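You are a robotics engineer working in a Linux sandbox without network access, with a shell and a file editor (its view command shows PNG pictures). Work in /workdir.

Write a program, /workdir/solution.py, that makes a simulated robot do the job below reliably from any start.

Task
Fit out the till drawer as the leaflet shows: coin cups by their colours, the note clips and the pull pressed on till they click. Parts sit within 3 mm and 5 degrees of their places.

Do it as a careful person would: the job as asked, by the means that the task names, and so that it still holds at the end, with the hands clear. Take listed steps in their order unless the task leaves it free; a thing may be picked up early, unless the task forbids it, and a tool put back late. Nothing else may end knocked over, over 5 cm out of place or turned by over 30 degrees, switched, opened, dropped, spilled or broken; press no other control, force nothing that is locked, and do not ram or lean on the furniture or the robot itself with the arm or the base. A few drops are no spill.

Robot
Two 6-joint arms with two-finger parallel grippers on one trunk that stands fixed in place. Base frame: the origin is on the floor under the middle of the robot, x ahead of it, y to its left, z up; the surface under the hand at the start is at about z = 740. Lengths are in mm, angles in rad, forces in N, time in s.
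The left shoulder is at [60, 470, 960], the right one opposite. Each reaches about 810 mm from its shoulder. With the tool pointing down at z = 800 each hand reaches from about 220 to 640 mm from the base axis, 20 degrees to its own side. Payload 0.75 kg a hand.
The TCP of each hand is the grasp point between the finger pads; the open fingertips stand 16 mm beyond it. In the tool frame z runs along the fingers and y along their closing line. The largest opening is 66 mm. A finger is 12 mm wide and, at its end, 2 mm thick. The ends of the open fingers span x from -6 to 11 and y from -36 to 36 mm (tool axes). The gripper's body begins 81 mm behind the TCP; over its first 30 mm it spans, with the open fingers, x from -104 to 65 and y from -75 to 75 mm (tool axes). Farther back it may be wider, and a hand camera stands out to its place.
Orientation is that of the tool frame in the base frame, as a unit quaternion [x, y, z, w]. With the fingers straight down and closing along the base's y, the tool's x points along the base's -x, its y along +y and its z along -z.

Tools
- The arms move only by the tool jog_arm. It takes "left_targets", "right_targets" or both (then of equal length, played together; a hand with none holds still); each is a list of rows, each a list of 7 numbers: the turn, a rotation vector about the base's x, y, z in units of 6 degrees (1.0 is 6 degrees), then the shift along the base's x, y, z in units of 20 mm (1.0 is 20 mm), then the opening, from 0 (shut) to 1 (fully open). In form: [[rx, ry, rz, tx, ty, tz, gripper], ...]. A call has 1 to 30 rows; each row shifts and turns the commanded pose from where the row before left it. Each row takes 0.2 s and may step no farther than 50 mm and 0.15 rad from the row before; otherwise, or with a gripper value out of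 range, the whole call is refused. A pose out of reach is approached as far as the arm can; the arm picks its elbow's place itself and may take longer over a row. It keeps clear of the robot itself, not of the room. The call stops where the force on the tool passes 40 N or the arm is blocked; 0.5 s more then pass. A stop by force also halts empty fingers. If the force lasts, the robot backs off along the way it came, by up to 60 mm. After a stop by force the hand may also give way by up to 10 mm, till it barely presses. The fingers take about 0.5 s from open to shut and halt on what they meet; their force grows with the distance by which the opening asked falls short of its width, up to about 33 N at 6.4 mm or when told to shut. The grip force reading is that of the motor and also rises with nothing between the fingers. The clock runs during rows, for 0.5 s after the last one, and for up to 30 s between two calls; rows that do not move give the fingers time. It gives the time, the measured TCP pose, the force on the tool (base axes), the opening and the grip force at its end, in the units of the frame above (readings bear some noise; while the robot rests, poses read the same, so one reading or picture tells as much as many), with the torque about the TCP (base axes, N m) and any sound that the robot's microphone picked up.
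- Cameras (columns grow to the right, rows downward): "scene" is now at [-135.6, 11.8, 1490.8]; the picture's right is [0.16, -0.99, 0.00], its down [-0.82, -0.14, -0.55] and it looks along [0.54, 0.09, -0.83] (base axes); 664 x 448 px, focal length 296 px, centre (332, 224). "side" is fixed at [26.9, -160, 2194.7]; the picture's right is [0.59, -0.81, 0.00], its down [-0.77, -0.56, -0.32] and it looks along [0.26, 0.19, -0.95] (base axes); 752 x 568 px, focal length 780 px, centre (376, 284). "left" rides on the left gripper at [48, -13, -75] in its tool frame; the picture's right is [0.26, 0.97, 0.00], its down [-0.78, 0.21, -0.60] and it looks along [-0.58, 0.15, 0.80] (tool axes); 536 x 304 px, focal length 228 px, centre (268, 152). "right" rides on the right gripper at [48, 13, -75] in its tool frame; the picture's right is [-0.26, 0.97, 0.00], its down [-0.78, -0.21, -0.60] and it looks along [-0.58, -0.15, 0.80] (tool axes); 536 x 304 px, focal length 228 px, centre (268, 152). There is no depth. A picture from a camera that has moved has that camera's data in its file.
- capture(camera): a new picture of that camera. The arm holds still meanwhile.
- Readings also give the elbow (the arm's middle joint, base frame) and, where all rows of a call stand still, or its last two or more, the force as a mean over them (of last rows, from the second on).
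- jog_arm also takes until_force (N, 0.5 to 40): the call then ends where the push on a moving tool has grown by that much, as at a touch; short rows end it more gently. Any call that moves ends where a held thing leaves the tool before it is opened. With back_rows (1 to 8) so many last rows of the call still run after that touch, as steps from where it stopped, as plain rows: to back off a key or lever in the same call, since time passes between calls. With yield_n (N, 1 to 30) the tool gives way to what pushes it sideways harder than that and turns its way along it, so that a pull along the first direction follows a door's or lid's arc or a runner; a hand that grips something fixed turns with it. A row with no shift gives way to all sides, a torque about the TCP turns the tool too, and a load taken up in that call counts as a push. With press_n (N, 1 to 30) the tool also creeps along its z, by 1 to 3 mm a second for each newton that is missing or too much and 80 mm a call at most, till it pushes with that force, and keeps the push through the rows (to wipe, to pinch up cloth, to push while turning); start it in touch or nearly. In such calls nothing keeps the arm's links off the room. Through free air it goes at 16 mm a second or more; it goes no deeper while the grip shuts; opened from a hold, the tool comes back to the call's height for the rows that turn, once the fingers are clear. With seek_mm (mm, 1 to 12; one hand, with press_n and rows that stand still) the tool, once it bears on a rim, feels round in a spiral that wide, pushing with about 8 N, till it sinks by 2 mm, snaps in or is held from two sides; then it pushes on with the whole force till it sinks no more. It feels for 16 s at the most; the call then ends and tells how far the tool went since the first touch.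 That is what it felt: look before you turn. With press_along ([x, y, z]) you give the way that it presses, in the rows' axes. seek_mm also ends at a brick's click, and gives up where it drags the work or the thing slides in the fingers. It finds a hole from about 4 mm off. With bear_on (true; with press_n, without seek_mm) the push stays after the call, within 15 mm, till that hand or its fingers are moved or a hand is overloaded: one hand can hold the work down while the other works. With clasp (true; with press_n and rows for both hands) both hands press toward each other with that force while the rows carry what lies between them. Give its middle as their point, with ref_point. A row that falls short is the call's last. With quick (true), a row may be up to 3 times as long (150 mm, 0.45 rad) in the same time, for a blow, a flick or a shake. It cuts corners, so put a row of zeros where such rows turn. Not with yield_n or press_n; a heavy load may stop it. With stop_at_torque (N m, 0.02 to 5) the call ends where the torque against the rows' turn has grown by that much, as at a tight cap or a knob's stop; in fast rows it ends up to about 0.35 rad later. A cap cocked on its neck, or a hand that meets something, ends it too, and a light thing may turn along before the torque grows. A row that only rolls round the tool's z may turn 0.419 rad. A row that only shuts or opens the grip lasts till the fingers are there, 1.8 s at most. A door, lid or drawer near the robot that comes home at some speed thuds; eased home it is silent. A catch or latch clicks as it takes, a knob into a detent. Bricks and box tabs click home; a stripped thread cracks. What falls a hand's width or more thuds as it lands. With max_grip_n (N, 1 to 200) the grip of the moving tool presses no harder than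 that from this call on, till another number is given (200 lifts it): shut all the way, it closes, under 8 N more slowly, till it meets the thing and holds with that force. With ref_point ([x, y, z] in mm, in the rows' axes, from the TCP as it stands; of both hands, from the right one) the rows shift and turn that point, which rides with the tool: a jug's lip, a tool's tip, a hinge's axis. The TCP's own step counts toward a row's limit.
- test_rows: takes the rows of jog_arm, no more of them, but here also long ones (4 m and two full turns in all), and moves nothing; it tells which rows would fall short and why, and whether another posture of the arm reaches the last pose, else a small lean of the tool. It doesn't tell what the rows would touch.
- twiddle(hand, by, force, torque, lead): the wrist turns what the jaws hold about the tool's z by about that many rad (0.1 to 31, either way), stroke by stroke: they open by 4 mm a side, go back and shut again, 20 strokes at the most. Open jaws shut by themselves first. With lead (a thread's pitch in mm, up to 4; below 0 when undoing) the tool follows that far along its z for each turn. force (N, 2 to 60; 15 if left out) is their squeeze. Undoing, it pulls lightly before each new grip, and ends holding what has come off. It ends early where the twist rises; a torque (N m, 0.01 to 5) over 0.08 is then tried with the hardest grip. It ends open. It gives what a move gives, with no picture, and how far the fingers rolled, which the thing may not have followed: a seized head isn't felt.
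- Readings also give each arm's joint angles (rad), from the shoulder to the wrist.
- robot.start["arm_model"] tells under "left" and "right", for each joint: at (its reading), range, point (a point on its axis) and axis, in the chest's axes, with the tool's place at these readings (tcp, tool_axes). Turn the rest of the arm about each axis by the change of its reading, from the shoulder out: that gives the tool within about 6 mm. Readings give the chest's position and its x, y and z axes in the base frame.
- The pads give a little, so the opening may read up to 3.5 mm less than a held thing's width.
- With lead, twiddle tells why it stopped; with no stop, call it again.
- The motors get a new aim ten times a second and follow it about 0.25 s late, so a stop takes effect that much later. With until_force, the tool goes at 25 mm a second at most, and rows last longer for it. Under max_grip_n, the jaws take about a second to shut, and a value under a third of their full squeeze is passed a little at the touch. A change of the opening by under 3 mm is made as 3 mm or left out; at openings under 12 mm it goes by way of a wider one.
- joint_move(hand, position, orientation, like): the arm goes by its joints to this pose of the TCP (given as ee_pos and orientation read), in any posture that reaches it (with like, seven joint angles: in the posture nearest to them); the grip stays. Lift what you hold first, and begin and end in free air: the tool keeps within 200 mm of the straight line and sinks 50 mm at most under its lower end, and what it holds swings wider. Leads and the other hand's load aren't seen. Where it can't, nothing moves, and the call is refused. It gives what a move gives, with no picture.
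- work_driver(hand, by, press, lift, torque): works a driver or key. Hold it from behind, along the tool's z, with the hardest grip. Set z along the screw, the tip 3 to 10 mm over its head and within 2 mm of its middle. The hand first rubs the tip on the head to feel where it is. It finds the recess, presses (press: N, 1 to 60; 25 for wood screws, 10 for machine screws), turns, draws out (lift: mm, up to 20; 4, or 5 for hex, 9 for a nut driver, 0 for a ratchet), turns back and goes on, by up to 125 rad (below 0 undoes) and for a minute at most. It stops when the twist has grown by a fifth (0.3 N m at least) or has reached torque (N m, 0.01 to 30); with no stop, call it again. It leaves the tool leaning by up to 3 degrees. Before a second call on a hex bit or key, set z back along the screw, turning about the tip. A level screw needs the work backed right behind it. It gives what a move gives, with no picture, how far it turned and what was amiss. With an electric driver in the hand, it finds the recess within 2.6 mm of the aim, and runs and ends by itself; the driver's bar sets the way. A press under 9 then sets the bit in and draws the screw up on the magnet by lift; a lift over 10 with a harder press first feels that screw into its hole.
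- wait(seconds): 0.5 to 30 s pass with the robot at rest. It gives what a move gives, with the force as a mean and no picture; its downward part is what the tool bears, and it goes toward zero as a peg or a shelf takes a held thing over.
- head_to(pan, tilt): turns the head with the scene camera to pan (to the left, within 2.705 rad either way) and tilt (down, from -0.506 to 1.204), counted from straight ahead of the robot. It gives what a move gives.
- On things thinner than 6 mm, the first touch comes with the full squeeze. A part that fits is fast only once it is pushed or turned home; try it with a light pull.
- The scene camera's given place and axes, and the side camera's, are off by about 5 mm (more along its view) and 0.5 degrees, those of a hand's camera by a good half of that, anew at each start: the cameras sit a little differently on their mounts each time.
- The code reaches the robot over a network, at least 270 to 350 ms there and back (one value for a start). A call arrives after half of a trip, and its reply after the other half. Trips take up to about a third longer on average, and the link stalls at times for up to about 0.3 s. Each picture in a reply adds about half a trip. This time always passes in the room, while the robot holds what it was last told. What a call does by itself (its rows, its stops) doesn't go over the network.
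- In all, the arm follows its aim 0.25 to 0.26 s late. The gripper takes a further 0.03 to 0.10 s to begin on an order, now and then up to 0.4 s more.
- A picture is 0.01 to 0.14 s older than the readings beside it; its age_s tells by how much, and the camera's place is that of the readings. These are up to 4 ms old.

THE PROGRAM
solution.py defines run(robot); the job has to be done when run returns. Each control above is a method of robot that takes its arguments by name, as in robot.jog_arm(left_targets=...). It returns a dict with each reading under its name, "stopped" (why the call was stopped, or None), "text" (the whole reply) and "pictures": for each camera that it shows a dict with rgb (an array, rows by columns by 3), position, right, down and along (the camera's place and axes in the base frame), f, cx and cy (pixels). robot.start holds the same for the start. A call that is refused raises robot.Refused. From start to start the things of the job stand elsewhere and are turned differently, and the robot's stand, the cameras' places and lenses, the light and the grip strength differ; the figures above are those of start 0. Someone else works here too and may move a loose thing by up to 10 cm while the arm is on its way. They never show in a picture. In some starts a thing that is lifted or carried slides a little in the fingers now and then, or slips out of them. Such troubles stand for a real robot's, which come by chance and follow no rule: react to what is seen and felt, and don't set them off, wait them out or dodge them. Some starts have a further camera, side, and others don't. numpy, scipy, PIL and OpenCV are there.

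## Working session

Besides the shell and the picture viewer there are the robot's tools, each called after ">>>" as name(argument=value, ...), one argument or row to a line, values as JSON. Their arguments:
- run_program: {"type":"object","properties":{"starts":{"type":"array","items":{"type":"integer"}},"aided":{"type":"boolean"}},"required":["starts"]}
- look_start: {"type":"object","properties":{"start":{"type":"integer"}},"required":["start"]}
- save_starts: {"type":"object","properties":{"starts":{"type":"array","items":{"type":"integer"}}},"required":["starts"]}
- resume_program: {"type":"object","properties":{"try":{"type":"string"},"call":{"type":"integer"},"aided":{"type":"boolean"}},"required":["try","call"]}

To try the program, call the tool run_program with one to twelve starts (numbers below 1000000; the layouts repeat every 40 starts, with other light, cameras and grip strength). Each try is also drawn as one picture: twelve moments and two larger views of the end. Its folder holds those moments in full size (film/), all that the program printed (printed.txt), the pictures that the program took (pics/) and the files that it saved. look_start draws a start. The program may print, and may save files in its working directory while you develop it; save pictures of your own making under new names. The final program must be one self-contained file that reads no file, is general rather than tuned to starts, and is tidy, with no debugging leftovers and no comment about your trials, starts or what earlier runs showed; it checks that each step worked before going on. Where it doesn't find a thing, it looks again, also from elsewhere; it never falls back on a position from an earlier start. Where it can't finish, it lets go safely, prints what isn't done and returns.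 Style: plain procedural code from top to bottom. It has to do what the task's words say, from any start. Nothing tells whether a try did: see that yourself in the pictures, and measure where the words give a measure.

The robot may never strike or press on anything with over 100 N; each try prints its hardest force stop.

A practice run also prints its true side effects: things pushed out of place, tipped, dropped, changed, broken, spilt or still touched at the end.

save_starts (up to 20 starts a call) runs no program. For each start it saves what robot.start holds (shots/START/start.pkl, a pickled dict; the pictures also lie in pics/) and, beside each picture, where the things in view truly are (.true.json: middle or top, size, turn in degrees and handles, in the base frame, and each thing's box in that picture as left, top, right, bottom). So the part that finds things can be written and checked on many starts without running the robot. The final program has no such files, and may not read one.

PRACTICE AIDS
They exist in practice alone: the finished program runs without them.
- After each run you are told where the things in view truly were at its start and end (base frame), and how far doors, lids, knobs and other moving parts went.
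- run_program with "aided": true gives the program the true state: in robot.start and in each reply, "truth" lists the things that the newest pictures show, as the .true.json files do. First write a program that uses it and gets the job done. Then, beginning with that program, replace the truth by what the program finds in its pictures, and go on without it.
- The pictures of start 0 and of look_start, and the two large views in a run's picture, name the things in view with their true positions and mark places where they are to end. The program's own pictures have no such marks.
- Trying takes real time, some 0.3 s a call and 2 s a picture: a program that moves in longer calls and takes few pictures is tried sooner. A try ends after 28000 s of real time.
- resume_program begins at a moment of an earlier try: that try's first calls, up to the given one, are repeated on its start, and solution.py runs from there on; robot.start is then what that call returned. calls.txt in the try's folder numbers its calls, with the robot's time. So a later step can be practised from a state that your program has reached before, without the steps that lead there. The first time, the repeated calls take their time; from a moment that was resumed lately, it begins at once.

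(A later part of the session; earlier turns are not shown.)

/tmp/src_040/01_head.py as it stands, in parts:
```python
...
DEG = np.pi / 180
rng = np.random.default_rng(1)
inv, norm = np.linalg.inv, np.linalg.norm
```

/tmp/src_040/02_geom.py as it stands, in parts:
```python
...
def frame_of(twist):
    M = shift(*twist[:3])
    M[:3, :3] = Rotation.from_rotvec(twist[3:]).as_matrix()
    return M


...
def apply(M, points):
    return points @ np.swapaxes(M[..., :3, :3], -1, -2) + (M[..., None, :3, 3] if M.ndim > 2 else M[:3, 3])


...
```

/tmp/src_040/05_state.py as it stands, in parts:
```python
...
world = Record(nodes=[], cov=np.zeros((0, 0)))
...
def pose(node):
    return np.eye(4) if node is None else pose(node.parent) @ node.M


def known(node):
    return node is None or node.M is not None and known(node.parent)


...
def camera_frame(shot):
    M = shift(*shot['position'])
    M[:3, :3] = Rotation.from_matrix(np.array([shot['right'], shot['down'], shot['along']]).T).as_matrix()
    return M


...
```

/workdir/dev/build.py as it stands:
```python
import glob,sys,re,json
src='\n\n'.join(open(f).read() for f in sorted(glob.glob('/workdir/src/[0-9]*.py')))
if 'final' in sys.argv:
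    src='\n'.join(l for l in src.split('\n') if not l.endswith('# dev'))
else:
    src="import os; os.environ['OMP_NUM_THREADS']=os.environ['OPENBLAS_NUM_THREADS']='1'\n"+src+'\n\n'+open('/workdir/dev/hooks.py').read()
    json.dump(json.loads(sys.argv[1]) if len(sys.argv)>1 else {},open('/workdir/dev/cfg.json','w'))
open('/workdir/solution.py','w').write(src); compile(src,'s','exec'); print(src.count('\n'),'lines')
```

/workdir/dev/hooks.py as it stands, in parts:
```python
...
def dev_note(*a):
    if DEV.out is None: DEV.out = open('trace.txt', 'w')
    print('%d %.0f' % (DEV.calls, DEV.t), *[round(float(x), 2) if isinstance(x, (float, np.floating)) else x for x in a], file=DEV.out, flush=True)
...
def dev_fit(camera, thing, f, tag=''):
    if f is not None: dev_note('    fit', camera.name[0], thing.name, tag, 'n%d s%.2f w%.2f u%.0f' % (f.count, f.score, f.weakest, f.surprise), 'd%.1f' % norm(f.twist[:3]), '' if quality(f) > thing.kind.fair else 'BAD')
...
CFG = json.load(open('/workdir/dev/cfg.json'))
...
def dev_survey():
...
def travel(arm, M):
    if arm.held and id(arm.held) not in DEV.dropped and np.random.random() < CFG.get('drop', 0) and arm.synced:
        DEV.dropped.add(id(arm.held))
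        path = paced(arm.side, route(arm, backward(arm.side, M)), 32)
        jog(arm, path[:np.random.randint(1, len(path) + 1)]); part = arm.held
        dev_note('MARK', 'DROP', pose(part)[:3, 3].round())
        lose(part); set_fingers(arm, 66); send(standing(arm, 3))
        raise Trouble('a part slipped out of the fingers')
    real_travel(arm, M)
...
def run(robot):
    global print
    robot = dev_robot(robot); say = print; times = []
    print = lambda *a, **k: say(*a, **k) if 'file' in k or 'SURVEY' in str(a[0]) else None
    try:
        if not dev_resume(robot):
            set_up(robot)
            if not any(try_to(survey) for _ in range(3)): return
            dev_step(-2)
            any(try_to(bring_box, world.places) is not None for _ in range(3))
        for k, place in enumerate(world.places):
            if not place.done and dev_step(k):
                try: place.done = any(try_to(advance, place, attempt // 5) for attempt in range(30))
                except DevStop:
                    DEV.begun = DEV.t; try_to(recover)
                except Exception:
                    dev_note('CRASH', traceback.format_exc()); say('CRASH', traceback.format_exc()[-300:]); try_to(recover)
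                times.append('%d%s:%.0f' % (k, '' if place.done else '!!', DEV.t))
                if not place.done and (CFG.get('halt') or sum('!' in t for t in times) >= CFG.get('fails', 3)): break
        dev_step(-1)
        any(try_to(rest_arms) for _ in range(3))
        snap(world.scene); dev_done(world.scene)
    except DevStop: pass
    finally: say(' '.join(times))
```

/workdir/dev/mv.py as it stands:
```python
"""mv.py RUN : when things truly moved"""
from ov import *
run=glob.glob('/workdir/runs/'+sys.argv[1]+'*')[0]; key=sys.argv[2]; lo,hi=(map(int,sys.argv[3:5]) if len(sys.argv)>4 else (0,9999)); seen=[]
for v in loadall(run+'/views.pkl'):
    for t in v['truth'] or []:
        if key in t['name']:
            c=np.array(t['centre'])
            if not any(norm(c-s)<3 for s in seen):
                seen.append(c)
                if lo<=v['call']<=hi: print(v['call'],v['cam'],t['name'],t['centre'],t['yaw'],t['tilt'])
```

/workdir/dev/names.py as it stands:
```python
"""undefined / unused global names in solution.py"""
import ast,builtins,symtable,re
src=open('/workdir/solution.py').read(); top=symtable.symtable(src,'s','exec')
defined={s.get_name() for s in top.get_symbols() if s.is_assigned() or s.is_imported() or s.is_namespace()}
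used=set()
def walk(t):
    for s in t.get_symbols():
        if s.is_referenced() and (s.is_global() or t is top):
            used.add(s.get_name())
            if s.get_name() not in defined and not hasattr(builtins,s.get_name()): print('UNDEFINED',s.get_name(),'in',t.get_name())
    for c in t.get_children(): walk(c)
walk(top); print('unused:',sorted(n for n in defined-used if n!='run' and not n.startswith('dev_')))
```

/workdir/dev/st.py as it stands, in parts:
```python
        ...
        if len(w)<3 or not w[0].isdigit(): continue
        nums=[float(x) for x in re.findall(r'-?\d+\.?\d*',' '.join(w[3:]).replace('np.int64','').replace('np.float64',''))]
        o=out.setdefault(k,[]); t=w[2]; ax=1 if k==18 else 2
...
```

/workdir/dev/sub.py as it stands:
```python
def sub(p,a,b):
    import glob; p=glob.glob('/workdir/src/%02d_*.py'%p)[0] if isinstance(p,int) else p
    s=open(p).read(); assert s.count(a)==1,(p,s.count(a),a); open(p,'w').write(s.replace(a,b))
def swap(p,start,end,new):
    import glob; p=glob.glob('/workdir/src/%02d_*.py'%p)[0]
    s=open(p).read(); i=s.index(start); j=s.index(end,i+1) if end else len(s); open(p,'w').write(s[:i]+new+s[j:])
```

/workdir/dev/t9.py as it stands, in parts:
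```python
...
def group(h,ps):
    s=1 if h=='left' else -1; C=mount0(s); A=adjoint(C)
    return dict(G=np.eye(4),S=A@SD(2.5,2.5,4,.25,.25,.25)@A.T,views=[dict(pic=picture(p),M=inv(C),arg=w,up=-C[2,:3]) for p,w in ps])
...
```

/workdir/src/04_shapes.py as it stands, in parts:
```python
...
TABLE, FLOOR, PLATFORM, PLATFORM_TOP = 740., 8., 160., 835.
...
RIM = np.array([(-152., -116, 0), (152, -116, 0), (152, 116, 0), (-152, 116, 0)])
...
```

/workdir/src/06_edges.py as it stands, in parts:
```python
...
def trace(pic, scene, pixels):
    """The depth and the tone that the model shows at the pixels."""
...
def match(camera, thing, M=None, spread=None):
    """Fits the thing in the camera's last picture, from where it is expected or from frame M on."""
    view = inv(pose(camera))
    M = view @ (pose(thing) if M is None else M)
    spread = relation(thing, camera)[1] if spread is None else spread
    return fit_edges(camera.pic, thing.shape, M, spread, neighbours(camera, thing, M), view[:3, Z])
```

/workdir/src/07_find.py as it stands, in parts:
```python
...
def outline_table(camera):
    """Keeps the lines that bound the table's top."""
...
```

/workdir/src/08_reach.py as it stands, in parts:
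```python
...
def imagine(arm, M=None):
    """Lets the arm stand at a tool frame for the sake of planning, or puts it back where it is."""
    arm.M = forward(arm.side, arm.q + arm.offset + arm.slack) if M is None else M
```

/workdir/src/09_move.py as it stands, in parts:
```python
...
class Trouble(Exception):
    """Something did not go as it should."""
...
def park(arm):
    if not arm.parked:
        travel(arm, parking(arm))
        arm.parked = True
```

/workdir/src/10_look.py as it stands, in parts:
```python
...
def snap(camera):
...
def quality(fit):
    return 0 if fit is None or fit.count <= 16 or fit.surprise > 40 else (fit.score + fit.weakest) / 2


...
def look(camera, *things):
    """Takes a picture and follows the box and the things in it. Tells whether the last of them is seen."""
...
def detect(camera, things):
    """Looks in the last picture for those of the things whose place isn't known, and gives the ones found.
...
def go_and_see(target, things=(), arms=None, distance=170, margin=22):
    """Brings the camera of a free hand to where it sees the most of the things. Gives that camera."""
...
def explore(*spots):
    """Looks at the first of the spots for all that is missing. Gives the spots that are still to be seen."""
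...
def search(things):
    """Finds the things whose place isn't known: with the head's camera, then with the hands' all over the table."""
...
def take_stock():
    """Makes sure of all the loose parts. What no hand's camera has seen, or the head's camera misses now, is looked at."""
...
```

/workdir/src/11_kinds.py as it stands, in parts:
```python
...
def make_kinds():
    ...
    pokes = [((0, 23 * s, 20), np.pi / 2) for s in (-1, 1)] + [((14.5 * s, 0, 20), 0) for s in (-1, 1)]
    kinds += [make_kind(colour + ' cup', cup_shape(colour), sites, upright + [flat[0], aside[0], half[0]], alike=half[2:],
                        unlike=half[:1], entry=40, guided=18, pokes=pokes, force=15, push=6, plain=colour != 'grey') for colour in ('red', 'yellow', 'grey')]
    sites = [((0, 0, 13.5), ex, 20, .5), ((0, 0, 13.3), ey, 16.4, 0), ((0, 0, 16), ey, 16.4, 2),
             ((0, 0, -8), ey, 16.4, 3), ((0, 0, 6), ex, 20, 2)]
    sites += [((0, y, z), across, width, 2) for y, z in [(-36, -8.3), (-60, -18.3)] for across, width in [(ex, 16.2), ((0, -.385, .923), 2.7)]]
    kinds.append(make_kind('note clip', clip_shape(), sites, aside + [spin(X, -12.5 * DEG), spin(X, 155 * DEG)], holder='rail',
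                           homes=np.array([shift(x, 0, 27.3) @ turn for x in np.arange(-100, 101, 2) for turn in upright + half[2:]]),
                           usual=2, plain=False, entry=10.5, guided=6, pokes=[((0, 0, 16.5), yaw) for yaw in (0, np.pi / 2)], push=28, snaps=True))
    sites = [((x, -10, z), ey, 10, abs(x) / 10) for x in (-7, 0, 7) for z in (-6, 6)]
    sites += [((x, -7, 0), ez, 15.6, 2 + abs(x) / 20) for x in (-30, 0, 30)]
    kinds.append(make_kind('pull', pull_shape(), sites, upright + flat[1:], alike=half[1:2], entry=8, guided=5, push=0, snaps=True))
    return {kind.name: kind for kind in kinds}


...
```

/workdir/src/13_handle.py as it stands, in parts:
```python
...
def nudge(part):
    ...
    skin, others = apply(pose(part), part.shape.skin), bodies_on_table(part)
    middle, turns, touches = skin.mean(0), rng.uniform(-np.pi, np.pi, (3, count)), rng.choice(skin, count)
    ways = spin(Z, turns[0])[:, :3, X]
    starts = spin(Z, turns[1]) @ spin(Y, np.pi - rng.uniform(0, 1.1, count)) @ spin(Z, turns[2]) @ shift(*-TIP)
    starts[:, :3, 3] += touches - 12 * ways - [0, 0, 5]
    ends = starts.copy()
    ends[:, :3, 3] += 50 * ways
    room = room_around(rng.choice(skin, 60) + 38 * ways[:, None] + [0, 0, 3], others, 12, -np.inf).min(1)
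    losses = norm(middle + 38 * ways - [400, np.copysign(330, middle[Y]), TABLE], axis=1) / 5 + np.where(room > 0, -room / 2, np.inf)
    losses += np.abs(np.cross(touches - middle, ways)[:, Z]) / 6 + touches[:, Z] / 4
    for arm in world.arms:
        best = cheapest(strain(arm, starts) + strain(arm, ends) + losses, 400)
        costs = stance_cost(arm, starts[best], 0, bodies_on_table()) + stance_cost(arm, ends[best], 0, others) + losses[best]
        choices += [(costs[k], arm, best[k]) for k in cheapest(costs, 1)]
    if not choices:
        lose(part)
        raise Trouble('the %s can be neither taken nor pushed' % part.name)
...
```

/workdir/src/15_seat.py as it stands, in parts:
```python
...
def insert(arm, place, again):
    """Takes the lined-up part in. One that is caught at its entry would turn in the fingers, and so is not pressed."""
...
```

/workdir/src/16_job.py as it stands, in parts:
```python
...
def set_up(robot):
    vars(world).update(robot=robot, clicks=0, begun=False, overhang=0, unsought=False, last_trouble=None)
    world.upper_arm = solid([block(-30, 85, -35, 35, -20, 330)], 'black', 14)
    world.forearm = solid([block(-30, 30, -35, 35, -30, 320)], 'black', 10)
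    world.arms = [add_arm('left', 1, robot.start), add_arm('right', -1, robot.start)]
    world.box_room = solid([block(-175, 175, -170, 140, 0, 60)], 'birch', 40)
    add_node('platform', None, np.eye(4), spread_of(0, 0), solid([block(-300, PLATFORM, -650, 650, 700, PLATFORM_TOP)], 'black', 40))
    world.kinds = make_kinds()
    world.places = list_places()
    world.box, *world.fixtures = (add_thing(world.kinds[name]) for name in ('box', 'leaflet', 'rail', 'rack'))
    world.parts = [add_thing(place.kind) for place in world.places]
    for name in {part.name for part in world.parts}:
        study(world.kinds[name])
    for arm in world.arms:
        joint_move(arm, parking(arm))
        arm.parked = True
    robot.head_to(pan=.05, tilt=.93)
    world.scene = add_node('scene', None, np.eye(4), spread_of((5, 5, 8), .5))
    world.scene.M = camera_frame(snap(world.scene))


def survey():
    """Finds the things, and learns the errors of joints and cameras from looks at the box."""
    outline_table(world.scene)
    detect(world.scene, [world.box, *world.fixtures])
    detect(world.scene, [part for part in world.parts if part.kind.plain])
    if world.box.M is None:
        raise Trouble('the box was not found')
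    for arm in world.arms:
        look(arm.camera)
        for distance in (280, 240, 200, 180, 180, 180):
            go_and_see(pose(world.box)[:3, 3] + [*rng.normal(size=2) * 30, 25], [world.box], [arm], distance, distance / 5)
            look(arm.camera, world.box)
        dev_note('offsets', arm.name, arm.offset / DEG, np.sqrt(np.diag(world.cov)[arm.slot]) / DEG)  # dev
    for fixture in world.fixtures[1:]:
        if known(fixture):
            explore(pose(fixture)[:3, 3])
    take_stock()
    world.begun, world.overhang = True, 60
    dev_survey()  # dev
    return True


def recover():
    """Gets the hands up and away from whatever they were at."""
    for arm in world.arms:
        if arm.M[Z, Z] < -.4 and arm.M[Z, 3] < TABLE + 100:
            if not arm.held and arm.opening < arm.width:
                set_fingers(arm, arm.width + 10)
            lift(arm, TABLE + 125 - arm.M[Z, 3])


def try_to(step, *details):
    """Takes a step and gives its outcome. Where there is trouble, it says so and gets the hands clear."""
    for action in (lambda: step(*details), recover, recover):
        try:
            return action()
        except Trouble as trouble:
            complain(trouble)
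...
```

```bash
cd /workdir/dev; python3 - <<'E'
from sub import *
sub(11,"usual=2, plain=False, entry=10.5, guided=6, pokes","landings=flat[:1], usual=2, plain=False, entry=10.5, guided=6,\n                           pokes")
swap(16,"    world.scene.M = camera_frame(snap(world.scene))","def recover",'''    world.scene.M = camera_frame(snap(world.scene))
    world.first_cov, world.first_frames = world.cov.copy(), [node.M for node in world.nodes]


def forget_all():
    """Goes back to what was known before the first look."""
    world.cov = world.first_cov.copy()
    for node, M in zip(world.nodes, world.first_frames):
        node.M = M
    for arm in world.arms:
        arm.offset, arm.slack = np.zeros((2, 6))
        imagine(arm)


def calibrate():
    """Learns the errors of joints and cameras from looks at the box. That holds only if the box has stood still meanwhile."""
    box, scene = world.box, world.scene
    first_view = inv(pose(scene)) @ pose(box)
    for arm in world.arms:
        look(arm.camera)
        for distance in (280, 240, 200, 180, 180, 180):
            go_and_see(pose(box)[:3, 3] + [*rng.normal(size=2) * 30, 25], [box], [arm], distance, distance / 5)
            look(arm.camera, box)
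        dev_note('offsets', arm.name, arm.offset / DEG, np.sqrt(np.diag(world.cov)[arm.slot]) / DEG)  # dev
        park(arm)
        snap(scene)
        fit = match(scene, box, pose(scene) @ first_view, box.kind.leeway / 4)
        dev_fit(scene, box, fit, 'still')  # dev
        if quality(fit) < box.kind.fair or np.abs(apply(frame_of(fit.twist), RIM) - RIM).max() > 2.5:
            raise Trouble('the box has been moved')


def survey():
    """Finds the things."""
    for arm in world.arms:
        park(arm)
    forget_all()
    snap(world.scene)
    outline_table(world.scene)
    detect(world.scene, [world.box, *world.fixtures])
    detect(world.scene, [part for part in world.parts if part.kind.plain])
    if world.box.M is None:
        raise Trouble('the box was not found')
    calibrate()
    for fixture in world.fixtures[1:]:
        if known(fixture):
            explore(pose(fixture)[:3, 3])
    take_stock()
    world.begun, world.overhang = True, 60
    dev_survey()  # dev
    return True


''')
sub(16,"if not any(try_to(survey) for _ in range(3)):","if not any(try_to(survey) for _ in range(5)):")
sub('/workdir/dev/hooks.py',"try_to(survey) for _ in range(3)","try_to(survey) for _ in range(5)")
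E
python3 st.py 043_start109 11 13 18 | cut -c1-420;python3 st.py 043_start110 17 | cut -c1-420; python3 st.py 043_start111 11 12 13 | cut -c1-600; python3 st.py 043_start112 5 | cut -c1-420; python3 st.py 043_start115 -2 0 4 6 | cut -c1-420;  python3 st.py 042_start101 18 | cut -c1-420
```

```text
109 11 @589 L49 R49 a1 25/26 18/26 53/61 a2 [640]!the yellow cup does not go! R49 a3 25/26 0/1 R(-1/1)
109 13 @734 L49 R49 R49 a4 14/14 R(-0/1)
109 18 @967 [967]!no way to take a pull! NUDGE c [981]!no way to take a pull! NUDGE c [994]!no way to take a pull! NUDGE c [1009]!no way to take a pull! NUDGE c R10 a2 -6/-5 -21/-21 a4 -3/-3 P12 P16 *snap -1/-1 R(-0/1)
110 17 @711 [720]!the fingers met something on the! NUDGE c L2.7 R16.4 R16.4 a5 1/2 1/1 *snap R(-1/-0)
111 11 @527 L49 R49 a1 26/27 25/27 48/49 a6 24/29 -1/4 R(-1/1)
111 12 @609 R49 R49 R49 R49 L49 R49 a2 24/26 24/26 42/43 a1 [713]!the grey cup does not go! R49 L49 R49 a5 -1/0 R(-2/1)
111 13 @783 L49 R49 a7 35/36 25/26 50/51 a3 -0/1 R(-1/2)
112 5 @303 R12 R12 a6 24/46 49/74 a3 17/46 51/83 a2 23/46 49/75 a3 33/37 -2/-1 R(-0/0)
115 -2 @63 L49 L49 L10 SLID2
115 0 @122 R6 a3 32/42 51/63 a5 33/39 R(1/2)
115 4 @320 R6 L6 a3 11/12 12/12 43/48 a4 -2/0 R(0/0)
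115 6 @454 L49 R49 a2 -0/0 R(-0/2) R(-0/2) R(-0/0)
101 18 @147 [147]!no way to take a pull! NUDGE c [162]!no way to take a pull! NUDGE c [175]!no way to take a pull! NUDGE c R10 L10 a2 -5/-4 P12 P16 *snap 1/1 R(1/2)
```

```bash
cd /workdir/dev; python3 mv.py 043_start109 pull 960 1030; python3 mv.py 042_start101 pull 140 200; awk '$1>=609 && $1<=716' ../runs/043_start111/trace.txt | grep -v "fit \|finds\|way round\|truth" | sed 's/np.int64//g' | cut -c1-130; awk '$1>=695 && $1<=705' ../runs/043_start111/trace.txt | grep "truth" | grep "box\|cup" | tail -8
```

```text
977 scene brass pull [236.0, -136.0, 748.0] -80.0 90
990 scene brass pull [225.0, -176.0, 748.0] -90.0 90
1005 scene brass pull [241.0, -211.0, 748.0] -96.0 90
1020 scene brass pull [282.0, -211.0, 748.0] -83.0 90
158 scene brass pull [239.0, -118.0, 748.0] -77.0 90
171 scene brass pull [245.0, -152.0, 748.0] -77.0 90
185 scene brass pull [254.0, -186.0, 748.0] -82.0 90
200 right brass pull [397.0, -29.0, 821.0] -39.0 90
609 1266 RESULT yellow cup True False [-1.52  0.22 -0.8 ] [0.82 0.43 1.15]
609 1266 STEP 12 grey cup cpu 51 real 2167
609 1266 pick cost 10.8 ['grey cup', 'right'] [(214), 13]
617 1285 closed right grey cup 49 48.5
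618 1287 direct [inf inf]
618 1287 change 15.87 10.54
624 1299 pick cost 4.41 ['grey cup', 'right'] [(220), 13]
631 1310 closed right grey cup 49 48.5
632 1312 direct [inf inf]
632 1312 change 15.87 12.94
638 1323 pick cost 4.4 ['grey cup', 'right'] [(220), 13]
646 1335 closed right grey cup 49 48.5
647 1337 direct [inf inf]
647 1337 change 15.87 14.94
653 1352 pick cost 4.39 ['grey cup', 'right'] [(213), 13]
661 1368 closed right grey cup 49 48.5
662 1370 direct [inf inf]
662 1370 change 15.87 16.94
671 1388 closed left grey cup 49 48.5
675 1400 direct [inf inf]
675 1400 change 9.88 22.41
684 1415 closed right grey cup 49 48.5
687 1423 direct [3.59  inf]
687 1423 change 16.87 16.94
692 1436 doubt 0.28
694 1439 aim [-5.79  1.27 43.05] [-5.63  1.52 43.43]
696 1442 aim [-5.48 -0.45 42.86] [-5.34 -0.29 43.06]
700 1462 pressed 26.37 [-9.0, -4.9, 7.8]
701 1462 height [ 0.17  3.85 24.29] [ 1.63  4.76 26.26]
702 1480   reply jog_arm None {'the right tool went since the first touch': [1.2, 1.3, -0.7]}
702 1480 pressed 25.94 [-3.1, -1.7, 11.6]
703 1480 height [-0.66  4.06 24.11] [ 1.02  5.12 26.47]
705 1485 pressed 42.14 [2.0, 1.1, -3.0]
706 1485 height [-13.46  -3.48  42.38] [-12.47  -2.77  42.84]
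708 1487 doubt 0.28
710 1492 doubt 0.26
713 1496 aim [-5.33  0.44 44.72] [-5.2   0.56 44.93]
713 1496 TROUBLE the grey cup does not go in
703 1480     truth pressed till drawer box [ 0.3  3.3 -0. ] -17.0 0
703 1480     truth pressed coin cup [0.6 3.2 0.1] 163.0 0
703 1480     truth pressed coin cup [1.5 2.5 0.1] 163.0 0
703 1480     truth pressed coin cup [-0.1  1.   0.5] 163.0 0
703 1480     truth pressed coin cup [1.1 2.9 0.3] 163.0 0
703 1480     truth pressed coin cup [ 2.2  4.4 -0. ] 163.0 0
703 1480     truth pressed coin cup [0.9 4.1 0.1] 163.0 0
703 1480     truth pressed coin cup [1.1 4.7 0.1] 164.0 3
```

```bash
cd /workdir/dev; for r in 039 040 043; do python3 st.py $r 6 7 8 9 10 11 12 13; done > /tmp/cups.txt; python3 - <<'E'
import re,collections
C=collections.Counter(); 
for l in open('/tmp/cups.txt'):
    m=re.search(r' a\d (.*)',l)
    if not m: continue
    t=m.group(1).split(); h=[]
    for x in t:
        if re.fullmatch(r'-?\d+/-?\d+',x): h.append(int(x.split('/')[1]))
        else: break
    k=tuple('in' if x<18 else 'div' if x<31 else 'rim' for x in h[:2]); C[int(l.split()[1])%2,k]+=1
for k in sorted(C): print(k,C[k])
E
grep -E "a[0-9].* a[0-9]" /tmp/cups.txt | cut -c1-200
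```

```text
(0, ('div', 'div')) 1
(0, ('in',)) 55
(1, ('div', 'div')) 3
(1, ('div', 'in')) 4
(1, ('in',)) 46
(1, ('rim', 'div')) 2
(1, ('rim', 'in')) 1
101 9 @357 L49 a1 25/26 18/26 45/54 a2 [402]!the yellow cup does not go! L49 a1 -0/0 R(-1/1)
107 9 @501 L49 a2 33/34 28/29 46/47 a2 -0/-0 R(-1/0)
109 11 @589 L49 R49 a1 25/26 18/26 53/61 a2 [640]!the yellow cup does not go! R49 a3 25/26 0/1 R(-1/1)
111 11 @527 L49 R49 a1 26/27 25/27 48/49 a6 24/29 -1/4 R(-1/1)
111 12 @609 R49 R49 R49 R49 L49 R49 a2 24/26 24/26 42/43 a1 [713]!the grey cup does not go! R49 L49 R49 a5 -1/0 R(-2/1)
111 13 @783 L49 R49 a7 35/36 25/26 50/51 a3 -0/1 R(-1/2)
```

```bash
cd /workdir/dev; python3 - <<'E'
from sub import *
sub(13,"losses = norm(middle + 38 * ways - [400, np.copysign(330, middle[Y]), TABLE], axis=1) / 5 + np.where(room > 0, -room / 2, np.inf)",
"losses = norm((middle + 38 * ways - [400, np.copysign(330, middle[Y]), 0]) * [.3, .12, 0], axis=1) + np.where(room > 0, -room / 2, np.inf)")
import glob,re
n=0
for f in sorted(glob.glob('/workdir/runs/0[234]*/trace.txt')):
    last=None; out=[]
    for l in open(f):
        w=l.split()
        if len(w)>2 and w[2]=='closed': last=w
        if 'TROUBLE a part slipped' in l and last: out.append('%s@%s+%d/%ds'%(last[-3],w[1],int(w[0])-int(last[0]),int(w[1])-int(last[1])))
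    n+=1
    if out: print(f.split('/')[-2],*out[:4])
print(n)
E
```

```text
022_start40 clip@354+1/2s
023_start80 divider@368+2/4s pull@1380+4/6s
024_start84 pull@451+1/3s
024_start95 divider@295+1/2s
024_start96 divider@284+1/3s
034_start80 pull@568+162/287s
035_start106 pull@336+1/2s
039_start93 pull@125+1/2s
039_start98 front@436+1/2s
040_start102 pull@149+4/9s
040_start105 divider@556+2/5s
040_start98 front@775+1/3s
042_start105 pull@174+4/10s
043_start113 pull@311+1/2s
043_start114 clip@1912+12/25s clip@1947+2/8s clip@2029+2/6s clip@2102+2/7s
043_start115 clip@1534+1/2s
73
```

```bash
cd /workdir; python3 - <<'E'
import sys; sys.path.insert(0,'dev')
from sub import *
sub('/workdir/dev/hooks.py',"np.random.random() < CFG.get('drop', 0) and","np.random.random() < CFG.get('drop', 0) * (1 + 5 * (arm.held.name == 'pull')) and")
sub('/workdir/dev/hooks.py',"path[:np.random.randint(1, len(path) + 1)]","path[:np.random.randint(1, min(len(path), CFG.get('far', 99)) + 1)]")
E
python3 dev/names.py; python3 dev/build.py '{"limit":600,"fails":1,"drop":0.06}'; cp -r src /tmp/src_044
```

```text
unused: ['glob', 'sys']
2622 lines
```

>>> run_program(
  starts=[108,113,116,117,118,119,120,121],
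  aided=true,
)

```text
start 108: the program ran to its end; ended at 2157 s after 1095 calls; force stops 0; side effects: none; picture: runs/044_start108/film.png
truly, at the start (base frame, mm): till drawer box middle [490.0, -132.0, 767.0], turned -97.0 degrees; long divider middle [428.0, -358.0, 757.0], turned -2.0 degrees; long divider middle [427.0, -396.0, 757.0], turned -2.0 degrees; short divider middle [425.0, -434.0, 757.0], turned -2.0 degrees; short divider middle [424.0, -472.0, 757.0], turned -2.0 degrees; short divider middle [422.0, -510.0, 757.0], turned -2.0 degrees; oak front middle [430.0, -315.0, 767.0], turned 178.0 degrees; coin cup middle [406.0, 259.0, 760.0], turned -99.0 degrees; coin cup middle [374.0, 345.0, 760.0], turned 68.0 degrees; coin cup middle [413.0, 124.0, 760.0], turned -130.0 degrees; coin cup middle [348.0, 190.0, 760.0], turned -85.0 degrees; coin cup middle [419.0, 432.0, 760.0], turned 12.0 degrees; coin cup middle [296.0, 253.0, 760.0], turned -86.0 degrees; coin cup middle [309.0, 103.0, 760.0], turned -99.0 degrees; coin cup middle [504.0, 173.0, 760.0], turned 81.0 degrees; brass pull middle [303.0, 12.0, 748.0], turned -74.0 degrees
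truly, at the end (base frame, mm): till drawer box middle [435.0, -82.0, 767.0], turned -75.0 degrees; long divider middle [356.0, -103.0, 761.0], turned 105.0 degrees; long divider middle [410.0, -88.0, 761.0], turned 105.0 degrees; short divider middle [421.0, -11.0, 761.0], turned 15.0 degrees; short divider middle [459.0, -150.0, 761.0], turned 15.0 degrees; short divider middle [440.0, -80.0, 761.0], turned 15.0 degrees; oak front middle [333.0, -110.0, 771.0], turned 105.0 degrees; coin cup middle [351.0, 24.0, 768.0], turned -75.0 degrees; coin cup middle [370.0, -44.0, 768.0], turned -75.0 degrees; coin cup middle [359.0, -7.0, 768.0], turned -75.0 degrees; coin cup middle [388.0, -114.0, 768.0], turned 105.0 degrees; coin cup middle [378.0, -76.0, 768.0], turned 105.0 degrees; coin cup middle [396.0, -145.0, 768.0], turned -75.0 degrees; coin cup middle [416.0, -216.0, 768.0], turned -74.0 degrees; coin cup middle [407.0, -185.0, 768.0], turned 106.0 degrees; brass pull middle [321.0, -113.0, 771.0], turned 105.0 degrees
SURVEY t=154 b 4 d 5 d 5 d 5 d 5 d? 6 f 5 c 4 c 4 c 4 c 4 c 4 c 3 c 3 c 4 p 4 unknown: []
0:316 1:385 2:458 3:529 4:597 5:860 6:921 7:978 8:1044 9:1114 10:1196 11:1323 12:1420 13:1582 14:1642 15:1717 16:1831 17:2046 18:2147

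start 113: the program ran to its end; ended at 1947 s after 947 calls; force stops 0; side effects: till cup1 on the floor; picture: runs/044_start113/film.png
truly, at the start (base frame, mm): till drawer box middle [613.0, -66.0, 767.0], turned 102.0 degrees; long divider middle [539.0, -322.0, 757.0], turned 0.0 degrees; long divider middle [539.0, -360.0, 757.0], turned 0.0 degrees; short divider middle [548.0, -398.0, 757.0], turned 0.0 degrees; short divider middle [539.0, -436.0, 757.0], turned 0.0 degrees; short divider middle [539.0, -474.0, 757.0], turned 0.0 degrees; oak front middle [539.0, -279.0, 767.0], turned -180.0 degrees; coin cup middle [528.0, 287.0, 760.0], turned 122.0 degrees; coin cup middle [427.0, 381.0, 760.0], turned 91.0 degrees; coin cup middle [502.0, 151.0, 760.0], turned -94.0 degrees; coin cup middle [399.0, 192.0, 760.0], turned -78.0 degrees; coin cup middle [513.0, 421.0, 760.0], turned 139.0 degrees; coin cup middle [397.0, 288.0, 760.0], turned -58.0 degrees; coin cup middle [405.0, 16.0, 760.0], turned 116.0 degrees; coin cup middle [394.0, 134.0, 760.0], turned -105.0 degrees; brass pull middle [421.0, -71.0, 748.0], turned -99.0 degrees
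truly, at the end (base frame, mm): till drawer box middle [459.0, -27.0, 767.0], turned 88.0 degrees; long divider middle [484.0, -27.0, 761.0], turned 88.0 degrees; long divider middle [540.0, -30.0, 761.0], turned 88.0 degrees; short divider middle [456.0, 45.0, 761.0], turned 178.0 degrees; short divider middle [451.0, -98.0, 761.0], turned 178.0 degrees; short divider middle [453.0, -26.0, 761.0], turned 178.0 degrees; oak front middle [564.0, -30.0, 771.0], turned 88.0 degrees; coin cup middle [508.0, -121.0, 768.0], turned 88.0 degrees; coin cup middle [306.0, -176.0, 20.0], turned -136.0 degrees; coin cup middle [507.0, -153.0, 768.0], turned 88.0 degrees; coin cup middle [404.0, 195.0, 760.0], turned -75.0 degrees; coin cup middle [513.0, 421.0, 760.0], turned 139.0 degrees; coin cup middle [397.0, 288.0, 760.0], turned -58.0 degrees; coin cup middle [477.0, 220.0, 760.0], turned -110.0 degrees; coin cup middle [583.0, 351.0, 760.0], turned -24.0 degrees; brass pull middle [432.0, -533.0, 748.0], turned 173.0 degrees
SURVEY t=144 b 6 d 4 d 4 d? 4 d? 3 d? 3 f? 4 c 9 c 8 c 7 c 7 c 10 c 8 c 6 c 7 p 6 unknown: []
0:435 1:497 2:643 3:791 4:948 5:1071 6:1217 7:1342 8!!:1943

start 116: the program ran to its end; ended at 2260 s after 1151 calls; force stops 0; side effects: none; picture: runs/044_start116/film.png
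truly, at the start (base frame, mm): till drawer box middle [477.0, -21.0, 767.0], turned -80.0 degrees; long divider middle [476.0, -251.0, 757.0], turned 4.0 degrees; long divider middle [479.0, -289.0, 757.0], turned 4.0 degrees; short divider middle [482.0, -327.0, 757.0], turned 4.0 degrees; short divider middle [485.0, -364.0, 757.0], turned 4.0 degrees; short divider middle [488.0, -402.0, 757.0], turned 4.0 degrees; oak front middle [472.0, -208.0, 767.0], turned -176.0 degrees; coin cup middle [438.0, 358.0, 760.0], turned 85.0 degrees; coin cup middle [269.0, 471.0, 760.0], turned 92.0 degrees; coin cup middle [369.0, 207.0, 760.0], turned -70.0 degrees; coin cup middle [283.0, 297.0, 760.0], turned -79.0 degrees; coin cup middle [382.0, 433.0, 760.0], turned -161.0 degrees; coin cup middle [287.0, 366.0, 760.0], turned 120.0 degrees; coin cup middle [296.0, 179.0, 760.0], turned -33.0 degrees; coin cup middle [381.0, 288.0, 760.0], turned 15.0 degrees; brass pull middle [304.0, 0.0, 748.0], turned -87.0 degrees
truly, at the end (base frame, mm): till drawer box middle [418.0, -7.0, 767.0], turned -79.0 degrees; long divider middle [394.0, -12.0, 761.0], turned 101.0 degrees; long divider middle [339.0, -23.0, 761.0], turned 101.0 degrees; short divider middle [438.0, -77.0, 761.0], turned 11.0 degrees; short divider middle [410.0, 65.0, 761.0], turned 11.0 degrees; short divider middle [424.0, -6.0, 761.0], turned 11.0 degrees; oak front middle [315.0, -27.0, 771.0], turned -79.0 degrees; coin cup middle [348.0, 73.0, 768.0], turned 101.0 degrees; coin cup middle [355.0, 35.0, 768.0], turned 101.0 degrees; coin cup middle [341.0, 105.0, 768.0], turned -79.0 degrees; coin cup middle [376.0, -68.0, 768.0], turned 101.0 degrees; coin cup middle [362.0, 3.0, 768.0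], turned 101.0 degrees; coin cup middle [370.0, -36.0, 768.0], turned -79.0 degrees; coin cup middle [384.0, -108.0, 768.0], turned 101.0 degrees; coin cup middle [391.0, -140.0, 768.0], turned 101.0 degrees; brass pull middle [462.0, 276.0, 748.0], turned 72.0 degrees
SURVEY t=154 b 5 d 6 d 6 d? 6 d? 5 d? 6 f 6 c 6 c 5 c 5 c 4 c 6 c 5 c 4 c 5 p 4 unknown: []
0:288 1:450 2:513 3:588 4:667 5:757 6:811 7:873 8:930 9:989 10:1045 11:1134 12:1196 13:1314 14:1434 15:1544 16:1635 17!!:2236

start 117: the program ran to its end; ended at 2247 s after 1130 calls; force stops 0; side effects: till pull is still touched; picture: runs/044_start117/film.png
truly, at the start (base frame, mm): till drawer box middle [514.0, -41.0, 767.0], turned -85.0 degrees; long divider middle [511.0, -280.0, 757.0], turned 5.0 degrees; long divider middle [514.0, -318.0, 757.0], turned 5.0 degrees; short divider middle [517.0, -356.0, 757.0], turned 5.0 degrees; short divider middle [520.0, -393.0, 757.0], turned 5.0 degrees; short divider middle [523.0, -431.0, 757.0], turned 5.0 degrees; oak front middle [507.0, -237.0, 767.0], turned -175.0 degrees; coin cup middle [458.0, 324.0, 760.0], turned -165.0 degrees; coin cup middle [307.0, 399.0, 760.0], turned 109.0 degrees; coin cup middle [401.0, 181.0, 760.0], turned -53.0 degrees; coin cup middle [339.0, 251.0, 760.0], turned -93.0 degrees; coin cup middle [510.0, 484.0, 760.0], turned 113.0 degrees; coin cup middle [385.0, 344.0, 760.0], turned 32.0 degrees; coin cup middle [324.0, 181.0, 760.0], turned 42.0 degrees; coin cup middle [455.0, 254.0, 760.0], turned -78.0 degrees; brass pull middle [348.0, 87.0, 748.0], turned -92.0 degrees
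truly, at the end (base frame, mm): till drawer box middle [448.0, -16.0, 767.0], turned -74.0 degrees; long divider middle [424.0, -23.0, 761.0], turned 106.0 degrees; long divider middle [370.0, -38.0, 761.0], turned 106.0 degrees; short divider middle [473.0, -84.0, 761.0], turned 15.0 degrees; short divider middle [453.0, -15.0, 761.0], turned 15.0 degrees; short divider middle [434.0, 55.0, 761.0], turned 15.0 degrees; oak front middle [347.0, -44.0, 771.0], turned -74.0 degrees; coin cup middle [372.0, 58.0, 768.0], turned 105.0 degrees; coin cup middle [382.0, 21.0, 768.0], turned 105.0 degrees; coin cup middle [363.0, 89.0, 768.0], turned -75.0 degrees; coin cup middle [391.0, -10.0, 768.0], turned -75.0 degrees; coin cup middle [410.0, -80.0, 768.0], turned -75.0 degrees; coin cup middle [402.0, -49.0, 768.0], turned 105.0 degrees; coin cup middle [421.0, -119.0, 768.0], turned 106.0 degrees; coin cup middle [430.0, -150.0, 768.0], turned -75.0 degrees; brass pull middle [124.0, -28.0, 148.0], turned 66.0 degrees
SURVEY t=134 b 3 d 5 d 5 d? 6 d? 6 d? 6 f 5 c 3 c 2 c 2 c 1 c 4 c 2 c 1 c 2 p 2 unknown: []
0:299 1:358 2:433 3:496 4:567 5:691 6:745 7:844 8:905 9:958 10:1026 11:1110 12:1161 13:1228 14:1288 15:1340 16:1490 17:1639 18!!:2242

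start 118: the program ran to its end; ended at 2033 s after 1057 calls; force stops 0; side effects: none; picture: runs/044_start118/film.png
truly, at the start (base frame, mm): till drawer box middle [470.0, -80.0, 767.0], turned -86.0 degrees; long divider middle [437.0, -338.0, 757.0], turned 1.0 degrees; long divider middle [438.0, -376.0, 757.0], turned 1.0 degrees; short divider middle [439.0, -414.0, 757.0], turned 1.0 degrees; short divider middle [440.0, -452.0, 757.0], turned 1.0 degrees; short divider middle [441.0, -490.0, 757.0], turned 1.0 degrees; oak front middle [436.0, -295.0, 767.0], turned -179.0 degrees; coin cup middle [364.0, 271.0, 760.0], turned -117.0 degrees; coin cup middle [259.0, 420.0, 760.0], turned 41.0 degrees; coin cup middle [379.0, 118.0, 760.0], turned 107.0 degrees; coin cup middle [277.0, 171.0, 760.0], turned 97.0 degrees; coin cup middle [394.0, 405.0, 760.0], turned 159.0 degrees; coin cup middle [287.0, 302.0, 760.0], turned -70.0 degrees; coin cup middle [296.0, 46.0, 760.0], turned 0.0 degrees; coin cup middle [384.0, 182.0, 760.0], turned -109.0 degrees; brass pull middle [275.0, -159.0, 748.0], turned -102.0 degrees
truly, at the end (base frame, mm): till drawer box middle [409.0, -24.0, 767.0], turned -86.0 degrees; long divider middle [328.0, -30.0, 761.0], turned 94.0 degrees; long divider middle [384.0, -25.0, 761.0], turned 94.0 degrees; short divider middle [415.0, -23.0, 761.0], turned 4.0 degrees; short divider middle [420.0, -95.0, 761.0], turned 4.0 degrees; short divider middle [409.0, 49.0, 761.0], turned 4.0 degrees; oak front middle [304.0, -32.0, 771.0], turned -86.0 degrees; coin cup middle [348.0, 64.0, 768.0], turned -86.0 degrees; coin cup middle [352.0, 25.0, 768.0], turned -86.0 degrees; coin cup middle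 [347.0, 96.0, 768.0], turned 94.0 degrees; coin cup middle [357.0, -47.0, 768.0], turned -86.0 degrees; coin cup middle [354.0, -7.0, 768.0], turned 94.0 degrees; coin cup middle [359.0, -79.0, 768.0], turned 94.0 degrees; coin cup middle [362.0, -120.0, 768.0], turned 95.0 degrees; coin cup middle [365.0, -152.0, 768.0], turned -86.0 degrees; brass pull middle [291.0, -33.0, 771.0], turned -86.0 degrees
SURVEY t=152 b 7 d 9 d 9 d? 8 d? 9 d? 10 f? 8 c 4 c 2 c 4 c 3 c 3 c 2 c 4 c 4 p 494 unknown: []
0:323 1:418 2:512 3:613 4:853 5:933 6:997 7:1056 8:1114 9:1175 10:1240 11:1320 12:1376 13:1447 14:1518 15:1584 16:1683 17:1854 18:2024

start 119: the program ran to its end; ended at 508 s after 235 calls; force stops 0; side effects: none; picture: runs/044_start119/film.png
truly, at the start (base frame, mm): till drawer box middle [506.0, -18.0, 767.0], turned -100.0 degrees; long divider middle [451.0, -260.0, 757.0], turned 2.0 degrees; long divider middle [452.0, -298.0, 757.0], turned 2.0 degrees; short divider middle [454.0, -336.0, 757.0], turned 2.0 degrees; short divider middle [456.0, -374.0, 757.0], turned 2.0 degrees; short divider middle [457.0, -412.0, 757.0], turned 2.0 degrees; oak front middle [449.0, -217.0, 767.0], turned -178.0 degrees; coin cup middle [382.0, 332.0, 760.0], turned -79.0 degrees; coin cup middle [284.0, 454.0, 760.0], turned -15.0 degrees; coin cup middle [490.0, 249.0, 760.0], turned -29.0 degrees; coin cup middle [295.0, 268.0, 760.0], turned -73.0 degrees; coin cup middle [403.0, 441.0, 760.0], turned 167.0 degrees; coin cup middle [290.0, 367.0, 760.0], turned 175.0 degrees; coin cup middle [346.0, 183.0, 760.0], turned -89.0 degrees; coin cup middle [418.0, 202.0, 760.0], turned -100.0 degrees; brass pull middle [292.0, 2.0, 748.0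], turned -93.0 degrees
truly, at the end (base frame, mm): till drawer box middle [416.0, 2.0, 767.0], turned -78.0 degrees; long divider middle [391.0, -3.0, 761.0], turned 102.0 degrees; long divider middle [337.0, -15.0, 761.0], turned 102.0 degrees; short divider middle [425.0, 84.0, 784.0], turned -168.0 degrees; short divider middle [456.0, -374.0, 757.0], turned 2.0 degrees; short divider middle [457.0, -412.0, 757.0], turned 2.0 degrees; oak front middle [449.0, -217.0, 767.0], turned -178.0 degrees; coin cup middle [382.0, 332.0, 760.0], turned -79.0 degrees; coin cup middle [284.0, 454.0, 760.0], turned -15.0 degrees; coin cup middle [490.0, 249.0, 760.0], turned -29.0 degrees; coin cup middle [295.0, 268.0, 760.0], turned -73.0 degrees; coin cup middle [403.0, 441.0, 760.0], turned 167.0 degrees; coin cup middle [290.0, 367.0, 760.0], turned 175.0 degrees; coin cup middle [346.0, 183.0, 760.0], turned -89.0 degrees; coin cup middle [418.0, 202.0, 760.0], turned -100.0 degrees; brass pull middle [320.0, -461.0, 748.0], turned 130.0 degrees
SURVEY t=148 b 3 d 3 d 3 d 6 d 3 d 4 f 3 c 3 c 4 c 4 c 4 c 5 c 4 c 3 c 4 p 3 unknown: []
0:306 1:375 2!!:501

start 120: the program ran to its end; ended at 1808 s after 892 calls; force stops 0; side effects: none; picture: runs/044_start120/film.png
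truly, at the start (base frame, mm): till drawer box middle [541.0, -10.0, 767.0], turned -89.0 degrees; long divider middle [445.0, -248.0, 757.0], turned -5.0 degrees; long divider middle [441.0, -286.0, 757.0], turned -5.0 degrees; short divider middle [438.0, -324.0, 757.0], turned -5.0 degrees; short divider middle [434.0, -362.0, 757.0], turned -5.0 degrees; short divider middle [430.0, -400.0, 757.0], turned -5.0 degrees; oak front middle [449.0, -205.0, 767.0], turned 175.0 degrees; coin cup middle [412.0, 365.0, 760.0], turned -59.0 degrees; coin cup middle [412.0, 497.0, 760.0], turned 122.0 degrees; coin cup middle [333.0, 151.0, 760.0], turned -86.0 degrees; coin cup middle [351.0, 301.0, 760.0], turned -64.0 degrees; coin cup middle [493.0, 420.0, 760.0], turned -150.0 degrees; coin cup middle [331.0, 374.0, 760.0], turned 58.0 degrees; coin cup middle [360.0, 232.0, 760.0], turned -104.0 degrees; coin cup middle [452.0, 216.0, 760.0], turned -107.0 degrees; brass pull middle [346.0, 53.0, 748.0], turned -91.0 degrees
truly, at the end (base frame, mm): till drawer box middle [428.0, 1.0, 767.0], turned -87.0 degrees; long divider middle [402.0, 1.0, 761.0], turned 93.0 degrees; long divider middle [346.0, -2.0, 761.0], turned 93.0 degrees; short divider middle [430.0, 74.0, 761.0], turned 2.0 degrees; short divider middle [433.0, 2.0, 761.0], turned 2.0 degrees; short divider middle [436.0, -70.0, 761.0], turned 2.0 degrees; oak front middle [323.0, -4.0, 771.0], turned -87.0 degrees; coin cup middle [370.0, 92.0, 768.0], turned -88.0 degrees; coin cup middle [372.0, 52.0, 768.0], turned 93.0 degrees; coin cup middle [369.0, 124.0, 768.0], turned -87.0 degrees; coin cup middle [373.0, 20.0, 768.0], turned -87.0 degrees; coin cup middle [375.0, -19.0, 768.0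], turned -88.0 degrees; coin cup middle [376.0, -52.0, 768.0], turned 92.0 degrees; coin cup middle [380.0, -125.0, 768.0], turned 93.0 degrees; coin cup middle [378.0, -93.0, 768.0], turned -88.0 degrees; brass pull middle [310.0, -4.0, 771.0], turned -87.0 degrees
SURVEY t=134 b 3 d 3 d 3 d? 3 d? 3 d? 3 f 4 c 2 c 2 c 3 c 3 c 3 c 2 c 3 c 3 p 2 unknown: []
0:292 1:358 2:567 3:656 4:731 5:800 6:864 7:922 8:980 9:1038 10:1104 11:1164 12:1253 13:1316 14:1383 15:1504 16:1612 17:1713 18:1798

start 121: the program ran to its end; ended at 1264 s after 630 calls; force stops 1, the hardest at 40 N; side effects: till box on the floor; till along2 is still touched; picture: runs/044_start121/film.png
truly, at the start (base frame, mm): till drawer box middle [406.0, 37.0, 767.0], turned -88.0 degrees; long divider middle [387.0, -195.0, 757.0], turned 1.0 degrees; long divider middle [387.0, -233.0, 757.0], turned 1.0 degrees; short divider middle [388.0, -271.0, 757.0], turned 1.0 degrees; short divider middle [388.0, -309.0, 757.0], turned 1.0 degrees; short divider middle [388.0, -347.0, 757.0], turned 1.0 degrees; oak front middle [386.0, -152.0, 767.0], turned -179.0 degrees; coin cup middle [356.0, 401.0, 760.0], turned -90.0 degrees; coin cup middle [313.0, 547.0, 760.0], turned -91.0 degrees; coin cup middle [317.0, 236.0, 760.0], turned -119.0 degrees; coin cup middle [250.0, 338.0, 760.0], turned -85.0 degrees; coin cup middle [451.0, 401.0, 760.0], turned 163.0 degrees; coin cup middle [287.0, 444.0, 760.0], turned -100.0 degrees; coin cup middle [238.0, 277.0, 760.0], turned 67.0 degrees; coin cup middle [327.0, 315.0, 760.0], turned -153.0 degrees; brass pull middle [248.0, 70.0, 748.0], turned -97.0 degrees
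truly, at the end (base frame, mm): till drawer box middle [504.0, -810.0, 27.0], turned 68.0 degrees; long divider middle [429.0, -780.0, 13.0], turned -112.0 degrees; long divider middle [481.0, -800.0, 13.0], turned 68.0 degrees; short divider middle [484.0, -879.0, 13.0], turned -22.0 degrees; short divider middle [510.0, -812.0, 13.0], turned -22.0 degrees; short divider middle [304.0, -546.0, 996.0], turned -30.0 degrees; oak front middle [387.0, -155.0, 768.0], turned -179.0 degrees; coin cup middle [356.0, 401.0, 760.0], turned -90.0 degrees; coin cup middle [313.0, 547.0, 760.0], turned -91.0 degrees; coin cup middle [317.0, 236.0, 760.0], turned -119.0 degrees; coin cup middle [250.0, 338.0, 760.0], turned -85.0 degrees; coin cup middle [451.0, 401.0, 760.0], turned 163.0 degrees; coin cup middle [287.0, 444.0, 760.0], turned -100.0 degrees; coin cup middle [238.0, 277.0, 760.0], turned 67.0 degrees; coin cup middle [327.0, 315.0, 760.0], turned -153.0 degrees; brass pull middle [245.0, 70.0, 748.0], turned -92.0 degrees
SURVEY t=128 b 1 d 2 d 3 d 2 d? 4 d? 3 f 2 c 1 c 2 c 0 c 1 c 1 c 1 c 0 c 1 p 1 unknown: []
0:250 1:318 2:428 3:653 4!!:1254
```

```bash
cd /workdir/dev; python3 st.py 044 | grep -E "DROP|!" | cut -c1-520
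```

```text
108 5 @301 R12 DROP [ 369. -165. 842.] [314]!a part slipped out of the! c R46 L12 a5 36/40 53/54 a3 31/45 47/66 59/79 a3 32/44 47/63 59/75 a4 35/37 -1/-0 R(0/1)
108 17 @933 [933]!no way to take a note! NUDGE c [956]!the fingers met something on the! NUDGE c [996]!the fingers met something on the! L16.4 R20 a1 1/2 -0/1 *snap *pop *snap R(-1/-0)
113 -2 @64 L49 R10 DROP [ 528. -247. 859.] [91]!a part slipped out of the! c L49 [123]!the pull is not where it! c L49 R10 SLID1
113 4 @385 R6 L6 DROP [454. 39. 831.] [411]!a part slipped out of the! c L6 a1 23/35 -9/0 R(0/0)
113 8 @644 L49 L49 DROP [349. 156. 846.] *thud *thud [671]!a part slipped out of the! u [756]!no red cup is to be! u u u u [847]!no red cup is to be!
116 17 @805 L16.4 DROP [559. 390. 824.] [818]!a part slipped out of the! c L16.2 R16.4=5.9 [845]!the fingers did not close on! R16.4=4.8 R16.4=5.3 [869]!the fingers did not close on! R16.4=0.0 R16.4=5.3 [893]!the fingers did not close on! R16.4=4.2 R16.4=6.7 [917]!the fingers did not close on! R16.4=6.7 R16.4=0.0 [941]!the fingers did not close on! R16.4=0.0 R16.4=0.0 [965]!the fingers did not close on! R16.4=0.0 R16.4=0.0 [989]!the fingers did not close on! R16.4=0.0 R16.4=0.0 [1013]!the fingers did not close on! 
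117 16 @685 L16.4 DROP [672. 338. 839.] [697]!a part slipped out of the! u c L16.4 R20 L16.4 a1 1/2 0/1 *snap R(-0/0)
117 17 @764 [764]!no way to take a note! NUDGE c L2.7 L2.7 R20 a1 0/1 -1/-0 *snap R(0/0)
117 18 @834 L10 [845]!a part slipped out of the! c L10 DROP [307. 25. 867.] *thud [867]!a part slipped out of the! u [969]!no pull is to be found! u u
118 -2 @72 L49 [90]!a part slipped out of the! c L49 SLID5
118 2 @210 R6 DROP [ 519. -241. 833.] [226]!a part slipped out of the! c R6 a3 0/1 R(-1/-1)
118 3 @266 R6 [278]!a part slipped out of the! c R6 a4 -0/0 R(0/0)
118 4 @321 [321]!no way to take a short! L16.4 SLID3 [358]!no way to take a short! [361]!the short divider can be neither! c [368]!no way to take a short! [370]!the short divider can be neither! c [377]!no way to take a short! [379]!the short divider can be neither! c R26 L6 R6 a5 -0/0 R(-1/0)
118 18 @963 [963]!no way to take a pull! u c R10 a4 -5/-4 P12 P16 P20 P24 *snap 1/1 R(-0/2)
119 0 @97 R6 [106]!a part slipped out of the! c R6 a4 34/35 R(0/1)
119 2 @184 R6 DROP [433. 72. 901.] [197]!a part slipped out of the! u c [233]!no way to take a short!
120 2 @180 R6 DROP [ 439. -211. 858.] [196]!a part slipped out of the! c R26 L6 a5 0/20 -1/21 43/68 a3 -1/-0 R(-0/0)
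121 3 @222 R6 a2 11/13 7/16 28/38 48/56 a2 [279]!the short divider does not go! [280]!no free spot for the short! L6 R6 a2 -1/1 R(-1/0)
121 4 @331 R6 a5 10/14 6/15 28/37 44/51 [382]!the box is not where it! [386]!stopped in row 6 (right hand):! *thud, thud, thud [480]!the box was not found!
```

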